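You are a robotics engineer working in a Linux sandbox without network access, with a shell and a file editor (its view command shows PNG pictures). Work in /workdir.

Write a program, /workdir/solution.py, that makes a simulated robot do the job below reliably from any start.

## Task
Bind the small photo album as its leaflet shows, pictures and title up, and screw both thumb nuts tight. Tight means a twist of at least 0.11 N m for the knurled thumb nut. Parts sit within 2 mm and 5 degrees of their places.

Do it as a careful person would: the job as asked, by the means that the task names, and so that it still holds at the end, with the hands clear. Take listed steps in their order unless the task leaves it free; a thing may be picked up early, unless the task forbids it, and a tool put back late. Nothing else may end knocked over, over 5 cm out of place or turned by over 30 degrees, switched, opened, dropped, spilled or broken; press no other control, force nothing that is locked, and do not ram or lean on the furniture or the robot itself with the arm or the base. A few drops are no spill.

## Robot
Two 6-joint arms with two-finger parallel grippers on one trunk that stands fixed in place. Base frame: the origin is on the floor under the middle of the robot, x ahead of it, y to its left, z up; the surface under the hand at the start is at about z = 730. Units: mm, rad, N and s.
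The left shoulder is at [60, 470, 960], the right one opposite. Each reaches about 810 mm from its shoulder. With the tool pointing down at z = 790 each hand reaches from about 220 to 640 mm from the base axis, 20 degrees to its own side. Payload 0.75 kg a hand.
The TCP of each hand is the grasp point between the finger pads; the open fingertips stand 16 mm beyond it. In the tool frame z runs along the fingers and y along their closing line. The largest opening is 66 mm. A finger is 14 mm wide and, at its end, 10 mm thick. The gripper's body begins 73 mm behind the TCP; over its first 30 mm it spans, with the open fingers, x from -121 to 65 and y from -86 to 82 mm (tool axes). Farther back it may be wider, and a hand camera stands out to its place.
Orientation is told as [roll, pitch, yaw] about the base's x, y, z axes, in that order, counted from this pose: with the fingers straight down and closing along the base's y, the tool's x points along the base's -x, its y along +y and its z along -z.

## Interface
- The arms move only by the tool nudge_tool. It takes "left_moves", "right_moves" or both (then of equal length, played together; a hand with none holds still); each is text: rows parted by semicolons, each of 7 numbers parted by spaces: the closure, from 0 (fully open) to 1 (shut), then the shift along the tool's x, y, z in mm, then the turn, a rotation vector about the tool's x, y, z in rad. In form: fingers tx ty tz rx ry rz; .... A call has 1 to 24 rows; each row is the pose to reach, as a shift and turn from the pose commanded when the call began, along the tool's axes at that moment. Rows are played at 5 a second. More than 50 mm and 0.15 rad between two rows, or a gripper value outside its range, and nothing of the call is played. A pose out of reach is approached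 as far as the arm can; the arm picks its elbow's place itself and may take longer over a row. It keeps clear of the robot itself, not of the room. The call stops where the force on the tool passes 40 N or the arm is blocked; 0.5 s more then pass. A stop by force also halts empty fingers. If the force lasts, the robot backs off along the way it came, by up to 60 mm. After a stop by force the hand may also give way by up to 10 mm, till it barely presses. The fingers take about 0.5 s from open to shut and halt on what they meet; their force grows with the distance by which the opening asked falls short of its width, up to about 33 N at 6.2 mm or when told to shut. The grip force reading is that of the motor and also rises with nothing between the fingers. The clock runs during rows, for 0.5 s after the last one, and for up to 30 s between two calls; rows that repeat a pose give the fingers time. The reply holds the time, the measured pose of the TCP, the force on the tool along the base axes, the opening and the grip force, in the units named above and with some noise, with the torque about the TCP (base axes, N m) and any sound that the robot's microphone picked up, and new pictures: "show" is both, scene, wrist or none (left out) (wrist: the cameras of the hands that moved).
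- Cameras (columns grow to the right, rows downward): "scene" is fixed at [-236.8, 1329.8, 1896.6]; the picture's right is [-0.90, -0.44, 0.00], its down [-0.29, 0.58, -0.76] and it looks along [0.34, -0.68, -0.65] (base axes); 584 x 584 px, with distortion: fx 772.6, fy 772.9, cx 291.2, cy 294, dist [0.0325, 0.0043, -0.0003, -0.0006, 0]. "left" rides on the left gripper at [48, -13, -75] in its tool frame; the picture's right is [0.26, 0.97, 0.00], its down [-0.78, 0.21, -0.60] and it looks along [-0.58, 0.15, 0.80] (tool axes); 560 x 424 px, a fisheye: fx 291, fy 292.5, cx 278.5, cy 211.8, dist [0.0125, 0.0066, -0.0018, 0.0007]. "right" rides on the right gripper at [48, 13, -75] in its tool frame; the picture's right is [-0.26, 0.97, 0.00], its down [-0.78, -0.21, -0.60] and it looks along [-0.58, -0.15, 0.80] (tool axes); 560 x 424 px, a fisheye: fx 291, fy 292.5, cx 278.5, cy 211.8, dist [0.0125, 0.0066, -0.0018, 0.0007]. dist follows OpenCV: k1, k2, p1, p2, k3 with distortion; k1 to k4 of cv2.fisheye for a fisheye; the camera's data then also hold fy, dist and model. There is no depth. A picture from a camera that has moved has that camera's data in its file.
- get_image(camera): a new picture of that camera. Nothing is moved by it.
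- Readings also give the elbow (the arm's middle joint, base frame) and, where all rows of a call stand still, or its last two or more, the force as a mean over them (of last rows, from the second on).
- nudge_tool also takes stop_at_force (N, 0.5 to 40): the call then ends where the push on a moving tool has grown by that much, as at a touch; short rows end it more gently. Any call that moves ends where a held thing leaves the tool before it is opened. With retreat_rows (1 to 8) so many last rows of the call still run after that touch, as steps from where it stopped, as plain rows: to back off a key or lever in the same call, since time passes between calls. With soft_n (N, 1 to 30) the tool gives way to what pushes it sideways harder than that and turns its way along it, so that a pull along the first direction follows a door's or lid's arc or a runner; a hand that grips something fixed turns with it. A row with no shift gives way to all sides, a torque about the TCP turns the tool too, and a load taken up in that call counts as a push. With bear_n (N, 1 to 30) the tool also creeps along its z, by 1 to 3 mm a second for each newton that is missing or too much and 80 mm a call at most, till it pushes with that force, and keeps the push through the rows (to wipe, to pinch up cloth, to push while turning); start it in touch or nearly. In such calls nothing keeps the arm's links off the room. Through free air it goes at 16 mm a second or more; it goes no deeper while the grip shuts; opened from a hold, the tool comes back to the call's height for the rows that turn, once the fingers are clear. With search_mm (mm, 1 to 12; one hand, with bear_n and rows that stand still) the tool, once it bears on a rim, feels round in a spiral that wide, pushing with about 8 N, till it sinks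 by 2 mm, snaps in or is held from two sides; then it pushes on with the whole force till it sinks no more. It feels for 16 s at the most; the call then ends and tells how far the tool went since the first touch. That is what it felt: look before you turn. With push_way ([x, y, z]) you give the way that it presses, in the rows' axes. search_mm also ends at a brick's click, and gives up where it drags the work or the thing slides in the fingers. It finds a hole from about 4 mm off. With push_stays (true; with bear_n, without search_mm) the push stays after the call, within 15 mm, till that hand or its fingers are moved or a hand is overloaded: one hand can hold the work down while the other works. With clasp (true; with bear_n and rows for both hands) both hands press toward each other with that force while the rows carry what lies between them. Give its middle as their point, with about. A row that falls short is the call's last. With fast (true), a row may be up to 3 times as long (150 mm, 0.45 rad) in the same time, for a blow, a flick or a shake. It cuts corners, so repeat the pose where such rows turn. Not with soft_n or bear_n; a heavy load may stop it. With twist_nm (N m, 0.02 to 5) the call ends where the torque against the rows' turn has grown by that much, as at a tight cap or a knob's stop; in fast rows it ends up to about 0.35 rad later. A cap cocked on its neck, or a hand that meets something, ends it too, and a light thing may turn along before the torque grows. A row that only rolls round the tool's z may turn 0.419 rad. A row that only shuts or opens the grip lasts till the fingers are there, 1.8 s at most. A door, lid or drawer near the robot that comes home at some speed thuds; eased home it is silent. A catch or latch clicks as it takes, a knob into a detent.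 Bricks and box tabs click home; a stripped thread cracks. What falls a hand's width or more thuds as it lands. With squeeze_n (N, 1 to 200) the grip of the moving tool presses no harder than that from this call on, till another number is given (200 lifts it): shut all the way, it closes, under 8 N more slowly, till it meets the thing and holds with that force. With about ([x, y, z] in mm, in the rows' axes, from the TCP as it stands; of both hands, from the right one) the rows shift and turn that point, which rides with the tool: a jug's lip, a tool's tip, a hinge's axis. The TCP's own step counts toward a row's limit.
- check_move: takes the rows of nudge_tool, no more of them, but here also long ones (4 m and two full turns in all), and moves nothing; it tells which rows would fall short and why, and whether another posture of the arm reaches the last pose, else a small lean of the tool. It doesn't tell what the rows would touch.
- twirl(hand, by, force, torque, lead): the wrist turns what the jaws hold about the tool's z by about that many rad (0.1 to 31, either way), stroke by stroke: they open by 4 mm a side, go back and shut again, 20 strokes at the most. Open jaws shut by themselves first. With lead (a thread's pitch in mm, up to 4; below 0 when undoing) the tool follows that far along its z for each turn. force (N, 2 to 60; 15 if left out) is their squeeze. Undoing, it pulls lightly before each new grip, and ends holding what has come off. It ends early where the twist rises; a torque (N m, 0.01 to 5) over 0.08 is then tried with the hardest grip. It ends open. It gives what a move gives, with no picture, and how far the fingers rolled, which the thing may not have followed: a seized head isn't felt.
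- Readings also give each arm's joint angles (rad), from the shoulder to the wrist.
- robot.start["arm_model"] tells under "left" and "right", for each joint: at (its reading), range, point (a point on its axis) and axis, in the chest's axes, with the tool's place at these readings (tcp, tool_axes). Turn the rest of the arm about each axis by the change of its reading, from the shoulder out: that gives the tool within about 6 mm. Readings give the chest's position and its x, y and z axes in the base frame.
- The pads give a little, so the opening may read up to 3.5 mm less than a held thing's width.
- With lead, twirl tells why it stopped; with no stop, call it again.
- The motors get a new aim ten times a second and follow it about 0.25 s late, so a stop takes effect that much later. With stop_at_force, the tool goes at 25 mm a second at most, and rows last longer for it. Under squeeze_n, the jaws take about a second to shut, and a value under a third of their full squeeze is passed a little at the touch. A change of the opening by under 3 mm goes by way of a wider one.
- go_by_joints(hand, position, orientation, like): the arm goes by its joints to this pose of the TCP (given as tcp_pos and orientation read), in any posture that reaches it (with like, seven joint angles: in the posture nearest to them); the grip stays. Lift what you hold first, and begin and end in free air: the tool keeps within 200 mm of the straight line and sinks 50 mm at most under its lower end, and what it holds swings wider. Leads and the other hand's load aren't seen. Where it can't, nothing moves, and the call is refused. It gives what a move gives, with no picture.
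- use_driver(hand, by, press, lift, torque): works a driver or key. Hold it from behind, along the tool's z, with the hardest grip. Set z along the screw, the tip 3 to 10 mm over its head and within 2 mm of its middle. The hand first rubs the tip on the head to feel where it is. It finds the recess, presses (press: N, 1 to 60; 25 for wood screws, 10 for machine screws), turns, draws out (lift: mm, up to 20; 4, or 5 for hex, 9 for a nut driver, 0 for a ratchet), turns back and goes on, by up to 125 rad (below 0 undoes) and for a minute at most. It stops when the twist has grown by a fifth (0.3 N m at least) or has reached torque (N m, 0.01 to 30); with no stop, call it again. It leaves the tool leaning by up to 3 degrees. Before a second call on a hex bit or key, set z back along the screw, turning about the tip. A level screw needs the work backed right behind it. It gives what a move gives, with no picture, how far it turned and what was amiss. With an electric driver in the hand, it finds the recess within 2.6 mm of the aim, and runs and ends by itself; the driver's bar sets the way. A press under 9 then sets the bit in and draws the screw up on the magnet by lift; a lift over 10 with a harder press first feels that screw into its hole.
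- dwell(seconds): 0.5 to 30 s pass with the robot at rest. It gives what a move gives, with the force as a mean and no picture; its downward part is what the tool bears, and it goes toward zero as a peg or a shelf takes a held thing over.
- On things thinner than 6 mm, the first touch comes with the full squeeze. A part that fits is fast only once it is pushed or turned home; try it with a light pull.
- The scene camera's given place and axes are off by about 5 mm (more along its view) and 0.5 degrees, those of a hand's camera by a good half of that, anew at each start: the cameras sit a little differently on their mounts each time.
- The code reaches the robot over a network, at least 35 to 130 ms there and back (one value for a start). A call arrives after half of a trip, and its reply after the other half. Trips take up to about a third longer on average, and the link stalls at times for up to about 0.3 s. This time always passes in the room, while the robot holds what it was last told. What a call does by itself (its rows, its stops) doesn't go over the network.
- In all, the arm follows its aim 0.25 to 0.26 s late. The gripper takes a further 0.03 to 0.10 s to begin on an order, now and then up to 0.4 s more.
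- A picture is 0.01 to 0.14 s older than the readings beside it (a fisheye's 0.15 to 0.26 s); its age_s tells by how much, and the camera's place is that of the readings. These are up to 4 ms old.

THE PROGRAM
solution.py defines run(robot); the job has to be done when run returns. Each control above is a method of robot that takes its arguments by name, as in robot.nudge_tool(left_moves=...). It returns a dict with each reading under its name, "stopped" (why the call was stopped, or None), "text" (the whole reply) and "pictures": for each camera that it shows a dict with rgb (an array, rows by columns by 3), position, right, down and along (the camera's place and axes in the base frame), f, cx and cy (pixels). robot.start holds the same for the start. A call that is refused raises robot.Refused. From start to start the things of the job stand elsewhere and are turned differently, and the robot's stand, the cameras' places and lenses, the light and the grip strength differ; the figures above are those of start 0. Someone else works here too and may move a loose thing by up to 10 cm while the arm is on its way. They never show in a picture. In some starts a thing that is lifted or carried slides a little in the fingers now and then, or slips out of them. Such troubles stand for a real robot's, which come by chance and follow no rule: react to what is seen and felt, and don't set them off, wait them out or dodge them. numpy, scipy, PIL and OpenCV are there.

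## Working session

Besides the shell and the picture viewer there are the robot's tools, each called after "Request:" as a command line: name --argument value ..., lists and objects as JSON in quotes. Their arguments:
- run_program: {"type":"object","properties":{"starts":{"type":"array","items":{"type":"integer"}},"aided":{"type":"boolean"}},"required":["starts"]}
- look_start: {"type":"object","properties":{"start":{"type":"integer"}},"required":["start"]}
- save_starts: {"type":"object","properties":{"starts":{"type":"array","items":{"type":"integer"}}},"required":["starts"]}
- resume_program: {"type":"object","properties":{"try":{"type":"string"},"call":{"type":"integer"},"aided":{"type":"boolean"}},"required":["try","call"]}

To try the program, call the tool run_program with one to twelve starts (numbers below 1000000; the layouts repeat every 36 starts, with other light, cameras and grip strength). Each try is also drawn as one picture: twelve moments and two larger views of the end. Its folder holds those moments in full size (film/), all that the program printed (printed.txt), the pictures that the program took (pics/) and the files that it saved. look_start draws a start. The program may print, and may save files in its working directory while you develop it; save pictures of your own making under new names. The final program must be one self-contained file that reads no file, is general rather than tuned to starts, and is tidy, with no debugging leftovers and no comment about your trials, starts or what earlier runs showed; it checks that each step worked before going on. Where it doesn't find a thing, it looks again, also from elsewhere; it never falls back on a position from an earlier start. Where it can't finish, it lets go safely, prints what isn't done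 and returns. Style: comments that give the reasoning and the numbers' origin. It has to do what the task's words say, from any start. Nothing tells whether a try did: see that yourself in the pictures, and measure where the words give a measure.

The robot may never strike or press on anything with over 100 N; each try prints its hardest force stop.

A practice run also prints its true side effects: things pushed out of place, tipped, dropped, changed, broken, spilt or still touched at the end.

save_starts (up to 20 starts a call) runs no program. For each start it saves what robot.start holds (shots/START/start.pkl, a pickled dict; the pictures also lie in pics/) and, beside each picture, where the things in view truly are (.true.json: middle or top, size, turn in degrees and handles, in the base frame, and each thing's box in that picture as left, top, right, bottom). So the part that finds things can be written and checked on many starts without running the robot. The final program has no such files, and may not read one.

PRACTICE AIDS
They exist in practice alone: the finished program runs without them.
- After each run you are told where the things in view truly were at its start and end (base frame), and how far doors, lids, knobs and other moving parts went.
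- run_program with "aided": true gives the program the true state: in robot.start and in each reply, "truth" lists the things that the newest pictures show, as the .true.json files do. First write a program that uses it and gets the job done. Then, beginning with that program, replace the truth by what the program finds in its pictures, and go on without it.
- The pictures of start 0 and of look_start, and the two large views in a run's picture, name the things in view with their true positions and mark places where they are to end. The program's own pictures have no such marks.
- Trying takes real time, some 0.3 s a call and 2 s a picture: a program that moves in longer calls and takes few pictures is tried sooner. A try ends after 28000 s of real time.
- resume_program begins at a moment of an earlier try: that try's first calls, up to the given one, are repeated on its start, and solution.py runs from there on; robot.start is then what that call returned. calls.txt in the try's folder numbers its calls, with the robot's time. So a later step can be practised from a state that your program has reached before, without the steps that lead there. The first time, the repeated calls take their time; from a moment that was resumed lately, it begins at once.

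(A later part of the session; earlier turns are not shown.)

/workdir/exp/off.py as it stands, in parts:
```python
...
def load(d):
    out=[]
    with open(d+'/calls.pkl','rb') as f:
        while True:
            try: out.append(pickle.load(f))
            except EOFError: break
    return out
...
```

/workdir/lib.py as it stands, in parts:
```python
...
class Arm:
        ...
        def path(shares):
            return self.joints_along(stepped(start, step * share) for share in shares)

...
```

```bash
cd /workdir; for k in 172 176 204; do echo == $k; sed -n '/parting/,$p' runs/032_start$k/say.txt | grep -v "trim\|scene:" | cut -c1-190 | sed 's/  */ /g'; done
```

```text
== 172
[72 36s] parting [475. -2. 977.7 -90. -60. -0. ] [-12.7 -56.4 3.4 12.9 -0.2 -38. ] way [ 0.71 -0.71 0. ] 42 force 0.45 H [6. 0.] B [ 9.36 -73.6 ]
[75 36s] hold [-0.3 0. -0.2 0.1 0.1 0. ] n102 0.66 57.1
[84 37s] taken spacer [-1.1 -0.5 0.2 -0. -0.2 -0.1] 13.9 33.0
[92 37s] taken blue page [ 1.6 0.6 0.1 0. 0.4 -0.1] 56.7 33.2
[93 37s] truth [('album sp', [416.0, 3.0, 989.0], 171.0, 91), ('yellow a', [472.0, 0.0, 971.0], -2.0, 90)]
[95 37s] pull now [-13. -58.8 0.6 -38.1] in 155 F [ 10. -10. 0.] [11. -9. -0.] [-9. 10. 1.] 56.7 13.9
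[97 37s] pull now [-12.8 -59.4 0.7 -37.9] in 150 F [ 10. -10. 0.] [ 12. -10. 0.] [-10. 10. 0.] 56.7 13.9
[99 38s] pull now [-12.8 -60.1 0.6 -37.9] in 146 F [ 10. -10. 0.] [11. -9. -0.] [-11. 10. 2.] 56.7 13.9
[100 38s] truth [('album sp', [415.0, 3.0, 992.0], 174.0, 90), ('yellow a', [472.0, 1.0, 972.0], -2.0, 90)]
[102 38s] pull now [-12.4 -60.6 0.5 -37.9] in 141 F [ 10. -10. 0.] [ 9. -8. -1.] [-11. 10. 0.] 57.1 13.9
[104 38s] pull now [-12.3 -61.3 0.6 -37.9] in 138 F [ 10. -10. 0.] [ 10. -10. 1.] [-10. 10. 1.] 57.1 13.9
[106 38s] pull now [-12. -62. 0.9 -37.9] in 133 F [ 10. -10. 0.] [ 9. -9. -1.] [-11. 10. 0.] 57.1 13.9
[108 38s] pull now [-11.9 -62.8 1. -37.8] in 129 F [ 10. -10. 0.] [11. -9. 0.] [-10. 11. 0.] 57.1 13.9
[110 38s] pull now [-10.2 -63.9 0.6 -36.8] in 123 F [ 10. -10. 0.] [ 9. -9. -0.] [-10. 11. 0.] 57.1 13.9
[112 38s] pull now [-10.2 -65.5 1.1 -36.8] in 118 F [ 10. -10. 0.] [10. -9. -1.] [-10. 10. 1.] 57.1 13.9
[113 38s] truth [('album sp', [412.0, 4.0, 995.0], 177.0, 90), ('yellow a', [472.0, 1.0, 973.0], -2.0, 90)]
[115 38s] pull now [-10.8 -67.4 0.7 -37.4] in 106 F [ 10. -10. 0.] [11. -9. -1.] [-11. 10. 1.] 57.1 13.9
[117 38s] pull now [-11. -71.3 1.9 -38.4] in 91 F [ 10. -10. 0.] [ 9. -9. -1.] [-10. 11. 2.] 57.3 13.9
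[119 38s] pull now [-10.6 -72.3 2. -38.3] in 61 F [ 10. -10. 0.] [10. -9. 0.] [-11. 11. 2.] 57.3 13.9
[121 38s] pull now [-11.5 -76.7 3.2 -39.1] in 55 F [ 10. -10. 0.] [10. -8. -2.] [-11. 10. 3.] 57.1 14.0
[123 38s] pull now [-10.5 -78.2 3.2 -38.7] in 27 F [ 10. -10. 0.] [ 9. -9. -2.] [-10. 10. 4.] 57.1 13.9
[125 38s] pull now [ -8.8 -80.6 3.1 -38.7] in 19 F [ 10. -10. 0.] [ 9. -10. -2.] [-10. 10. 3.] 57.2 13.9
[126 38s] truth [('album sp', [399.0, 6.0, 1003.0], -172.0, 88), ('yellow a', [472.0, 0.0, 971.0], -11.0, 85)]
[128 38s] pull now [ -5.5 -82.9 3.1 -38.5] in 10 F [ 10. -10. 0.] [ 9. -8. -3.] [-10. 11. 3.] 57.2 13.6
[130 38s] pull now [ 13.2 -91.8 4.2 -37.7] in 3 F [ 10. -10. 0.] [ 5. -5. -4.] [-4. 9. 5.] 57.2 14.0
[132 38s] truth [('album sp', [400.0, 10.0, 1004.0], -137.0, 79), ('yellow a', [473.0, -1.0, 967.0], -32.0, 75)]
[134 39s] ! nudge_tool stopped in row 9 (left hand): the held thing left the tool; the commanded pose is now the measured one []
[134 39s] SETBACK the arm was stopped in row 9 (left hand): the held thing left the tool; the commanded pose is now the measured one
[136 39s] lay down [364. -4. 740.7 0. -0. -90. ]
[137 39s] ! nudge_tool None ['heard: thud']
== 176
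[74 38s] parting [451.2 -2. 976. 90. 60. 180. ] [ 1.7 39.8 2.3 -13.9 -0. -41.8] way [-0.71 0.71 0. ] 45 force 0.44 H [-42. 0.] B [-34.82 72.51]
[77 39s] hold [ 0.4 0.1 -0.4 0.4 0.2 0. ] n107 0.60 57.8
[86 39s] taken spacer [-1.3 0.4 -0.7 0.1 -0.4 -0. ] 14.1 23.0
[94 39s] taken blue page [ 1.7 0.4 -0.3 0.1 0.3 0.1] 56.8 23.2
[95 39s] truth [('yellow a', [451.0, 5.0, 965.0], 179.0, 89), ('album sp', [416.0, 3.0, 984.0], 7.0, 89)]
[97 39s] pull now [ -3.4 41.9 -0.1 -41.7] in 171 F [-7. 7. -0.] [-7. 7. -0.] [ 6. -6. 0.] 56.8 14.1
[99 40s] pull now [ -3.9 42.8 -0. -41.7] in 164 F [-7. 7. -0.] [-7. 6. -1.] [ 6. -7. 0.] 56.8 14.1
[101 40s] pull now [ -4.3 43.6 -0.4 -41.6] in 162 F [-7. 7. -0.] [-7. 6. -0.] [ 7. -7. -0.] 56.8 14.1
[102 40s] truth [('yellow a', [452.0, 5.0, 968.0], 178.0, 89), ('album sp', [416.0, 4.0, 988.0], 7.0, 88)]
[104 40s] pull now [ -4.3 44.5 -0.1 -41.6] in 153 F [-7. 7. -0.] [-6. 7. 1.] [ 6. -7. -0.] 56.8 14.1
[106 40s] pull now [ -4.9 45.7 0.3 -41.5] in 148 F [-7. 7. -0.] [-7. 6. 0.] [ 7. -7. 1.] 56.8 14.1
[108 40s] pull now [ -5.5 46.1 0.1 -41.7] in 142 F [-7. 7. -0.] [-7. 7. 0.] [ 7. -6. -0.] 57.0 14.1
[110 40s] pull now [ -6.3 46.6 0.4 -41.6] in 135 F [-7. 7. -0.] [-7. 6. -1.] [ 6. -8. 1.] 57.0 14.1
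[112 40s] pull now [ -6.8 47. 0.2 -41.6] in 135 F [-7. 7. -0.] [-6. 6. -0.] [ 7. -7. -0.] 57.0 14.1
[114 40s] pull now [ -7.2 47.7 0.3 -41.6] in 134 F [-7. 7. -0.] [-7. 6. -1.] [ 7. -7. 1.] 57.0 14.1
[115 40s] truth [('yellow a', [450.0, 5.0, 968.0], 179.0, 89), ('album sp', [413.0, 4.0, 992.0], 6.0, 88)]
[117 40s] pull now [ -7.5 48.2 0.1 -41.7] in 126 F [-7. 7. -0.] [-7. 5. -1.] [ 8. -8. 0.] 57.2 14.1
[119 40s] pull now [ -7.9 49. 0.1 -41.6] in 126 F [-7. 7. -0.] [-6. 6. 0.] [ 6. -7. -1.] 57.2 14.1
[121 40s] pull now [ -8.2 49.5 -0.3 -41.6] in 117 F [-7. 7. -0.] [-7. 6. -1.] [ 7. -8. 1.] 57.2 14.1
[123 40s] pull now [ -8.6 50.1 0. -41.6] in 117 F [-7. 7. -0.] [-7. 7. -0.] [ 7. -7. 0.] 57.2 14.1
[125 40s] pull now [ -9.3 50.5 -0.1 -41.6] in 108 F [-7. 7. -0.] [-7. 6. 1.] [ 7. -6. 2.] 57.2 14.1
[127 40s] pull now [ -9.8 51.2 -0.3 -41.6] in 108 F [-7. 7. -0.] [-6. 7. 0.] [ 6. -7. -1.] 57.3 14.1
[128 40s] truth [('yellow a', [451.0, 5.0, 969.0], 179.0, 89), ('album sp', [412.0, 4.0, 996.0], 6.0, 88)]
[130 40s] pull now [-10.3 53.3 0.7 -41.9] in 103 F [-7. 7. -0.] [-7. 7. 1.] [ 7. -7. -1.] 57.3 14.1
[132 40s] pull now [-11. 53.5 0.9 -41.8] in 90 F [-7. 7. -0.] [-6. 6. -1.] [ 7. -8. 2.] 57.3 14.1
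[134 41s] pull now [-11.6 53.6 0.5 -41.7] in 90 F [-7. 7. -0.] [-6. 6. -1.] [ 7. -7. 1.] 57.3 14.1
[136 41s] pull now [-13.5 54.7 0.8 -41.3] in 89 F [-7. 7. -0.] [-5. 6. -1.] [ 6. -6. 1.] 57.5 14.1
[138 41s] pull now [-14.3 55.5 0.7 -41.4] in 81 F [-7. 7. -0.] [-7. 6. -2.] [ 8. -7. 1.] 57.5 14.1
[140 41s] pull now [-14.8 55.9 1. -41.5] in 72 F [-7. 7. -0.] [-7. 6. -0.] [ 8. -6. 1.] 57.5 14.1
[141 41s] truth [('yellow a', [450.0, 5.0, 969.0], 177.0, 88), ('album sp', [409.0, 4.0, 1002.0], 6.0, 88)]
[143 41s] pull now [-15.5 56.8 0.8 -41.5] in 72 F [-7. 7. -0.] [-6. 7. -0.] [ 7. -7. 2.] 57.5 14.1
[145 41s] pull now [-15.4 59.4 1. -42. ] in 63 F [-7. 7. -0.] [-7. 6. -3.] [ 7. -6. 1.] 57.5 14.1
[147 41s] pull now [-16. 60.3 0.3 -41.7] in 45 F [-7. 7. -0.] [-6. 6. -2.] [ 7. -7. 2.] 57.9 14.1
[149 41s] pull now [-17.2 60.8 0.4 -41.8] in 44 F [-7. 7. -0.] [-6. 7. -2.] [ 7. -8. 1.] 57.9 14.1
[151 41s] pull now [-18.7 62. 1.2 -41.9] in 36 F [-7. 7. -0.] [-6. 6. -2.] [ 7. -7. 2.] 57.9 14.1
[153 41s] pull now [-19. 65.5 0.8 -42.1] in 29 F [-7. 7. -0.] [-6. 6. -2.] [ 7. -6. 2.] 57.9 14.1
[154 41s] truth [('yellow a', [451.0, 9.0, 969.0], 168.0, 82), ('album sp', [405.0, 8.0, 1009.0], 20.0, 85)]
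[156 41s] pull now [-21.2 66.7 0.8 -41.9] in 15 F [-7. 7. -0.] [-5. 7. -0.] [ 6. -7. 2.] 57.7 14.1
[158 41s] pull now [-22.6 67.6 0.8 -42. ] in 10 F [-7. 7. -0.] [-5. 5. -1.] [ 7. -7. 1.] 57.7 14.1
[160 41s] pull now [-24.5 69. 0.7 -41.9] in 6 F [-7. 7. -0.] [-6. 6. -1.] [ 6. -6. 2.] 57.7 14.1
[162 41s] pull now [-26.4 70.7 0.4 -41.8] in 3 F [-7. 7. -0.] [-6. 6. -1.] [ 6. -7. 1.] 57.5 14.1
[164 41s] pull now [-28.6 72.4 0.6 -41.8] in 1 F [-7. 7. -0.] [-7. 7. 0.] [ 8. -6. 2.] 57.5 14.2
[166 41s] pull now [-49. 88.2 1.6 -44.5] in 0 F [-7. 7. -0.] [-0. 1. 1.] [ 0. -4. 2.] 57.2 14.1
[167 41s] truth [('yellow a', [459.0, 30.0, 964.0], 133.0, 64), ('album sp', [401.0, 24.0, 1034.0], 53.0, 68)]
[169 41s] truth [('yellow a', [459.0, 30.0, 963.0], 133.0, 64), ('album sp', [394.0, 24.0, 1063.0], 52.0, 68)]
[176 42s] lay down [ 532. -232. 739.8 0. -0. 0. ]
[179 42s] hold [-0. -0.5 -0.5 -0. -1.3 0.5] n3 0.03 14.1
[179 42s] hold [ 10.2 1.9 -17.4 0. 10.3 2.4] n29 0.45 14.1
[189 43s] lay down [562.6 179.3 756.7 0. -0. -12. ]
[193 43s] hold [-2.7 -0.9 -0.3 3.6 -2.3 0. ] n6 0.07 57.2
[193 43s] hold [-13. -0.6 20.8 1.1 -27.6 -0.1] n50 0.63 57.2
[193 43s] SETBACK the left hand can't reach [532. 186. 770.]
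[196 44s] lay down [ 407.5 304.5 749.2 0. -0. -114. ]
[201 44s] hold [-0.1 0. 0.2 0.2 -0.2 0.1] n50 0.60 57.2
== 204
[120 57s] parting [461. -2. 974.1 90. 45. 180. ] [59.2 7. 2.4 1.9 -0.6 69.4] way [0.5 0.87 0. ] 96 force 0.65 H [12. 0.] B [76.39 52.84]
[123 57s] hold [ 0. 0. -0.1 -0.3 -0. -0. ] n73 0.75 33.9
[132 57s] taken spacer [ 0.3 -0.9 -0.7 0.6 -0.2 0.2] 13.8 32.6
[140 58s] taken blue page [ 1.9 0.8 0.6 -0.1 0.3 -0.2] 57.0 33.0
[141 58s] truth [('blue alb', [457.0, -3.0, 963.0], 177.0, 87), ('album sp', [409.0, -1.0, 928.0], 1.0, 86)]
[143 58s] pull now [61. 11.5 0.2 70.8] in 173 F [11. 18. -0.] [10. 16. -0.] [-12. -17. 0.] 57.0 13.8
[145 58s] pull now [63.1 14.3 0. 70.7] in 173 F [11. 18. -0.] [12. 17. -0.] [-13. -16. -1.] 57.0 13.8
[147 58s] pull now [64.7 16.9 0.2 70.7] in 172 F [11. 18. -0.] [11. 17. -1.] [-13. -17. 0.] 57.1 13.8
[148 58s] truth [('blue alb', [457.0, 0.0, 963.0], 178.0, 87), ('album sp', [400.0, 1.0, 930.0], 1.0, 87)]
[150 58s] pull now [66.9 19.6 -0.5 70.8] in 173 F [11. 18. -0.] [11. 16. -1.] [-11. -19. 1.] 57.1 13.8
[152 58s] pull now [68.3 22.4 -0.2 70.8] in 172 F [11. 18. -0.] [12. 18. -0.] [-11. -18. -0.] 57.1 13.8
[154 58s] pull now [70.6 24.4 -0.3 71.1] in 174 F [11. 18. -0.] [12. 18. 1.] [-11. -19. 0.] 57.1 13.8
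[156 58s] pull now [71.4 25.1 -0.4 71.6] in 173 F [11. 18. -0.] [13. 18. -1.] [-12. -20. 1.] 57.2 13.8
[158 58s] pull now [72.7 25.3 -0.4 71.9] in 173 F [11. 18. -0.] [12. 17. -1.] [-11. -19. 0.] 57.2 13.7
[160 58s] pull now [74.3 25.8 -0.2 72.1] in 173 F [11. 18. -0.] [11. 19. 0.] [-11. -19. -1.] 57.2 13.7
[161 58s] truth [('blue alb', [456.0, -2.0, 965.0], 177.0, 87), ('album sp', [386.0, 1.0, 931.0], 2.0, 88)]
[163 58s] pull now [76.2 26.2 -0.2 72.3] in 174 F [11. 18. -0.] [11. 18. -1.] [-12. -19. 0.] 57.3 13.7
[165 58s] pull now [78. 26.8 0.1 72.4] in 173 F [11. 18. -0.] [12. 19. 1.] [-11. -18. -1.] 57.3 13.7
[167 59s] pull now [79.8 26.5 0.3 72.3] in 174 F [11. 18. -0.] [11. 18. -0.] [-11. -20. 1.] 57.6 13.7
[169 59s] pull now [82. 26.9 0.5 72.4] in 172 F [11. 18. -0.] [11. 19. -0.] [-12. -18. 0.] 57.6 13.7
[171 59s] pull now [83.9 27.2 0.3 72.3] in 170 F [11. 18. -0.] [11. 19. -0.] [-11. -19. 0.] 57.6 13.7
[173 59s] pull now [86.3 27.3 0.5 72.2] in 164 F [11. 18. -0.] [10. 18. -1.] [-11. -19. 0.] 57.6 13.7
[174 59s] truth [('blue alb', [455.0, -2.0, 966.0], 177.0, 87), ('album sp', [376.0, 0.0, 924.0], 2.0, 89)]
[176 59s] pull now [89.1 28. -0. 72.2] in 156 F [11. 18. -0.] [11. 19. -1.] [-11. -19. -1.] 57.8 13.7
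[178 59s] pull now [94. 31.9 -0.9 73.1] in 141 F [11. 18. -0.] [10. 17. -1.] [-11. -18. -0.] 59.0 13.7
[180 59s] pull now [98.9 32.5 -1.7 72.4] in 113 F [11. 18. -0.] [10. 18. 1.] [-11. -20. -2.] 59.0 13.7
[182 59s] pull now [103.3 33.8 -1.7 72.1] in 68 F [11. 18. -0.] [ 9. 18. 1.] [-10. -19. -2.] 59.3 13.7
[184 59s] pull now [108.3 36.2 -2.8 72. ] in 35 F [11. 18. -0.] [11. 17. 1.] [-11. -17. -2.] 60.0 13.7
[186 59s] pull now [116.9 46.2 -2.3 71.8] in 12 F [11. 18. -0.] [11. 15. 1.] [-11. -18. -1.] 63.9 13.9
[187 59s] truth [('blue alb', [456.0, 6.0, 957.0], -179.0, 85), ('album sp', [348.0, 3.0, 915.0], 5.0, 81)]
[191 59s] ! nudge_tool None ['heard: thud']
[195 59s] taken blue page [ 0.1 0.3 -0.2 -0.2 0.2 -0.2] 0.0 24.8
[200 59s] SETBACK the left hand missed its grip on a page and its spacer
```

```bash
cd /workdir; cat > /tmp/c.py <<'EOF'
import sys; sys.path.insert(0,'/workdir/exp')
from off import load
import numpy as np
np.set_printoptions(precision=1,suppress=True,linewidth=200)
C=load('/workdir/runs/'+sys.argv[1])
for n,name,a,r in C[int(sys.argv[2]):int(sys.argv[3])+1]:
    h=[k[:-6] for k in a if k.endswith('_moves')] or [a.get('hand')]
    rows=[a[k].split(';') for k in a if k.endswith('_moves')]
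    print(n,name[:5],h,[(len(x),np.array(x[-1].split(),float)[:4]) for x in rows],'L',np.array(r['left_tcp_pos']),r['left_gripper_width'],np.array(r['left_wrist_force']).round(),'R',np.array(r['right_tcp_pos']),r['right_gripper_width'],np.array(r['right_wrist_force']).round(), (r['text'].split('\n')[0][:250] if 'reach' in r['text'] or r['stopped'] else ''))
EOF
python /tmp/c.py 032_start164 80 94; python /tmp/c.py 032_start163 126 137; python - <<'EOF'
import sys; sys.path.insert(0,'/workdir/exp')
from off import load
print(load('/workdir/runs/032_start164')[83][3]['text'])
for n,name,a,r in load('/workdir/runs/032_start164')[82:91]:
    print(n,[l for l in r['text'].split('\n') if 'reach' in l])
EOF
```

```text
80 nudge ['right'] [(6, array([ 0.4,  0.9, -1. , 24.1]))] L [393.3  16.2 884.4] 56.8 [0. 0. 2.] R [436.3  -6.1 977.1] 37.6 [-6. -6.  0.] 
81 nudge ['right'] [(2, array([ 0.4,  6.9, -0.6, -3.2]))] L [393.2  16.2 884.2] 56.8 [-1.  1.  2.] R [436.1  -6.  976.8] 37.6 [ 4.  3. -2.] 
82 nudge ['right'] [(3, array([1., 0., 0., 0.]))] L [393.8  16.4 883.8] 56.8 [-1.  1.  1.] R [435.3  -6.1 975.6] 14.1 [6. 4. 0.] 
83 nudge ['left'] [(3, array([0., 0., 0., 0.]))] L [393.8  16.4 883.6] 66.2 [-1.  2.  2.] R [435.4  -6.3 974.8] 14.1 [ 5.  4. -0.] 
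84 nudge ['left'] [(4, array([  0. , -11. , -13.3, -14.8]))] L [395.2  30.7 884.4] 66.2 [ 7. -5. -7.] R [435.3  -6.4 974.6] 14.1 [5. 3. 0.] 
85 nudge ['left'] [(24, array([ 0. ,  0.1, -0.9,  1.5]))] L [393.7  30.9 885. ] 66.2 [ 2. -1. -6.] R [435.2  -6.8 974.3] 14.1 [ 3.  2. -1.] time: 209.3
86 go_by ['right'] [] L [393.7  30.9 885.2] 66.2 [ 2. -2. -6.] R [435.1  -6.8 974.3] 14.1 [2. 1. 0.] 
87 nudge ['right'] [(3, array([0.4, 0. , 0. , 0. ]))] L [393.8  30.9 885.5] 66.2 [ 3. -3. -6.] R [435.1  -6.8 974.4] 38.3 [-1. -1. -2.] 
88 nudge ['right'] [(5, array([  0.4,   4.2,  -0.1, -72.6]))] L [393.9  30.9 885.7] 66.2 [ 2. -1. -6.] R [434.  -77.6 974.2] 38.3 [ 7.  5. -4.] 
89 nudge ['right'] [(24, array([   0.4,  -10.7,  -77.9, -382.9]))] L [394.3  30.8 887. ] 66.2 [ 3. -1. -5.] R [ 347.9 -455.4  973.9] 38.3 [7. 0. 1.] 
90 nudge ['right'] [(5, array([  0.4,   8.3, -38.8, -14.2]))] L [394.4  30.8 887.4] 66.2 [ 2. -1. -5.] R [ 335.  -498.6  981.5] 38.3 [ 6. -0.  1.] 
91 go_by ['left'] [] L [394.4  30.8 887.4] 66.2 [-1.  0.  1.] R [ 334.8 -498.8  981.4] 38.3 [ 7. -2. -0.] 
92 nudge ['left'] [(3, array([1., 0., 0., 0.]))] L [394.5  30.8 887.5] 0.0 [-2.  1.  1.] R [ 334.5 -498.8  981.3] 38.3 [ 6. -0.  0.] 
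93 nudge ['left'] [(24, array([   1. ,  -55.9,    5.8, -207.6]))] L [375.9 234.4 943.8] 0.0 [ 7. -2. -4.] R [ 333.8 -498.8  981.3] 38.3 [4. 0. 0.] 
94 nudge ['left'] [(21, array([   1. ,  160.9,  -18.2, -214.7]))] L [333.  499.2 979.8] 0.0 [ 5.  0. -0.] R [ 333.4 -498.9  981.4] 38.3 [ 4.  0. -1.] 
126 nudge ['right'] [(6, array([ 0.4,  0.4, -0.1, 24.2]))] L [391.8  10.6 909.7] 56.9 [-1.  1.  1.] R [416.6  -4.1 993. ] 37.8 [-6. -6.  2.] 
127 nudge ['right'] [(2, array([ 0.4,  8. , -1.1, -1.9]))] L [391.8  10.6 909.6] 56.9 [-1.  0.  1.] R [416.3  -4.  992.5] 37.8 [ 4.  2. -1.] 
128 nudge ['right'] [(3, array([1., 0., 0., 0.]))] L [390.    9.7 909. ] 56.9 [-2.  0.  2.] R [418.2  -5.1 993.1] 13.9 [ 5.  3. -1.] 
129 nudge ['left'] [(3, array([0., 0., 0., 0.]))] L [391.2   9.7 909.8] 65.9 [-1. -0.  3.] R [417.5  -4.5 992.9] 13.9 [ 3.  2. -0.] 
130 nudge ['left'] [(4, array([  0. ,   8.6,  14.9, -13.6]))] L [392.   22.9 910.1] 65.9 [ 7. -6. -6.] R [417.2  -4.5 992.9] 13.9 [3. 2. 0.] 
131 nudge ['left'] [(24, array([ 0. , -6. ,  1.1,  1.9]))] L [388.2  22.1 919.6] 65.9 [ 4. -3. -2.] R [416.5  -4.6 993.1] 13.9 [ 1.  2. -0.] time: 308.5
132 go_by ['right'] [] L [388.1  22.2 919.5] 65.9 [ 4. -3. -0.] R [416.9  -4.6 993.6] 13.9 [ 0.  0. -1.] 
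133 nudge ['right'] [(3, array([0.4, 0. , 0. , 0. ]))] L [387.8  22.2 919.3] 65.9 [ 3. -2. -2.] R [416.1  -4.6 992.9] 37.7 [-0. -1. -1.] 
134 nudge ['right'] [(5, array([  0.4,   6.1,  -2.3, -71.6]))] L [387.3  22.3 919.2] 65.9 [ 4. -1. -1.] R [415.  -73.3 993.4] 37.7 [ 7.  5. -4.] 
135 nudge ['right'] [(24, array([   0.4,   -6.5,  -76.9, -397.4]))] L [386.8  22.4 919. ] 65.9 [ 1. -0. -0.] R [ 339.6 -471.6  976.2] 37.7 [8. 2. 1.] 
136 nudge ['right'] [(4, array([  0.4,   7.1, -27.7,  -8.6]))] L [386.7  22.2 919. ] 65.9 [ 2. -1. -1.] R [ 330.2 -500.1  981.5] 37.7 [ 7. -0.  2.] 
137 go_by ['left'] [] L [386.4  22.2 918.8] 65.9 [-3.  3. -0.] R [ 330.  -500.2  981.4] 37.7 [ 7. -0.  1.] 
time: 202.5
left_tcp_pos: [393.8, 16.4, 883.6]
left_orientation: [-1.576, -0.543, 0.033]
left_wrist_force: [-0.8, 2.0, 1.6]
left_mean force: [-1.41, 1.43, 1.72]
left_ft_torque: [-0.1, 0.04, 0.0]
left_gripper_width: 66.2
left_gripper_force: 0.1
left_joint angles: [0.66, 0.768, 0.0, 1.798, 2.178, 1.222, -1.651]
left_elbow: [257.4, 317.2, 1133.1]
right_tcp_pos: [435.4, -6.3, 974.8]
right_orientation: [1.1, 1.536, -0.498]
right_wrist_force: [5.4, 3.8, -0.1]
right_mean force: [5.72, 3.95, 0.02]
right_ft_torque: [0.14, 0.01, 0.11]
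right_gripper_width: 14.1
right_gripper_force: 33.6
right_joint angles: [0.62, 0.623, 0.0, 1.637, 2.005, 1.079, 0.744]
right_elbow: [240.6, -339.8, 1169.2]
left joints allow a turn about the tool's z of: [1.396, -4.712]
chest position: [0.1, -0.1, 960.1]
chest axes: [[1.0, 0.0, 0.0], [0.0, 1.0, 0.0], [0.0, 0.0, 1.0]]
82 []
83 []
84 []
85 ['left hand out of reach, approached as far as the arm can: row 23 (row 23: joint 6 at its end (1 is at the shoulder); short by 1.0 mm and 0.087 rad)']
86 []
87 []
88 []
89 []
90 []
```

```bash
cd /workdir; ls runs/032_start172/pics | grep png | tail -14; ls runs/032_start176/pics | grep png | tail -24; cat tools/m.py
```

```text
082_left.png
091_left.png
096_left.png
117_left.png
117_right.png
127_left.png
127_right.png
146_left.png
146_right.png
164_left.png
164_right.png
171_left.png
171_right.png
180_right.png
071_right.png
079_left.png
081_left.png
094_left.png
099_left.png
120_left.png
120_right.png
130_left.png
130_right.png
149_left.png
149_right.png
167_left.png
167_right.png
183_left.png
183_right.png
199_left.png
199_right.png
215_left.png
215_right.png
217_left.png
217_right.png
227_right.png
242_left.png
250_left.png
import cv2,numpy as np,sys
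# usage: m.py out cols scale files...
def mont(ims,cols,out,scale=1):
    h=max(i.shape[0] for i in ims);w=max(i.shape[1] for i in ims)
    ims=[cv2.copyMakeBorder(i,0,h-i.shape[0],0,w-i.shape[1],0) for i in ims]
    while len(ims)%cols: ims.append(np.zeros_like(ims[0]))
    M=np.vstack([np.hstack(ims[i:i+cols]) for i in range(0,len(ims),cols)])
    if scale!=1: M=cv2.resize(M,None,fx=scale,fy=scale,interpolation=cv2.INTER_CUBIC if scale>1 else cv2.INTER_AREA)
    cv2.imwrite(out,M)
if __name__=='__main__':
    ims=[cv2.putText(cv2.imread(f),f.split('/')[-1][:-4],(5,15),0,.5,(0,255,255),1) for f in sys.argv[4:]]
    mont(ims,int(sys.argv[2]),sys.argv[1],float(sys.argv[3]))
```

```bash
cd /workdir/runs/032_start176/pics; python /workdir/tools/m.py /tmp/a.png 4 0.7 120_left.png 183_left.png 199_left.png 215_left.png 120_right.png 183_right.png 199_right.png 215_right.png ../../032_start172/pics/{117_left,164_left,171_left,171_right}.png; python - <<'EOF'
import sys; sys.path.insert(0,'/workdir/exp')
from off import load
for n,name,a,r in load('/workdir/runs/032_start176'):
    if n in (154,167): print([t for t in r['truth'] if t['centre'][2]>900])
EOF
```

```text
[{'name': 'yellow album page', 'centre': [451.0, 9.0, 969.0], 'size': [170.0, 58.0, 5.0], 'yaw': 168.0, 'tilt': 82, 'foot_top_z': [882.0, 1055.0]}, {'name': 'album spacer', 'centre': [405.0, 8.0, 1009.0], 'size': [170.0, 15.0, 3.0], 'yaw': 20.0, 'tilt': 85, 'foot_top_z': [924.0, 1093.0]}]
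[{'name': 'yellow album page', 'centre': [459.0, 30.0, 964.0], 'size': [170.0, 58.0, 5.0], 'yaw': 133.0, 'tilt': 64, 'foot_top_z': [885.0, 1043.0]}, {'name': 'album spacer', 'centre': [401.0, 24.0, 1034.0], 'size': [170.0, 15.0, 3.0], 'yaw': 53.0, 'tilt': 68, 'foot_top_z': [954.0, 1114.0]}]
```

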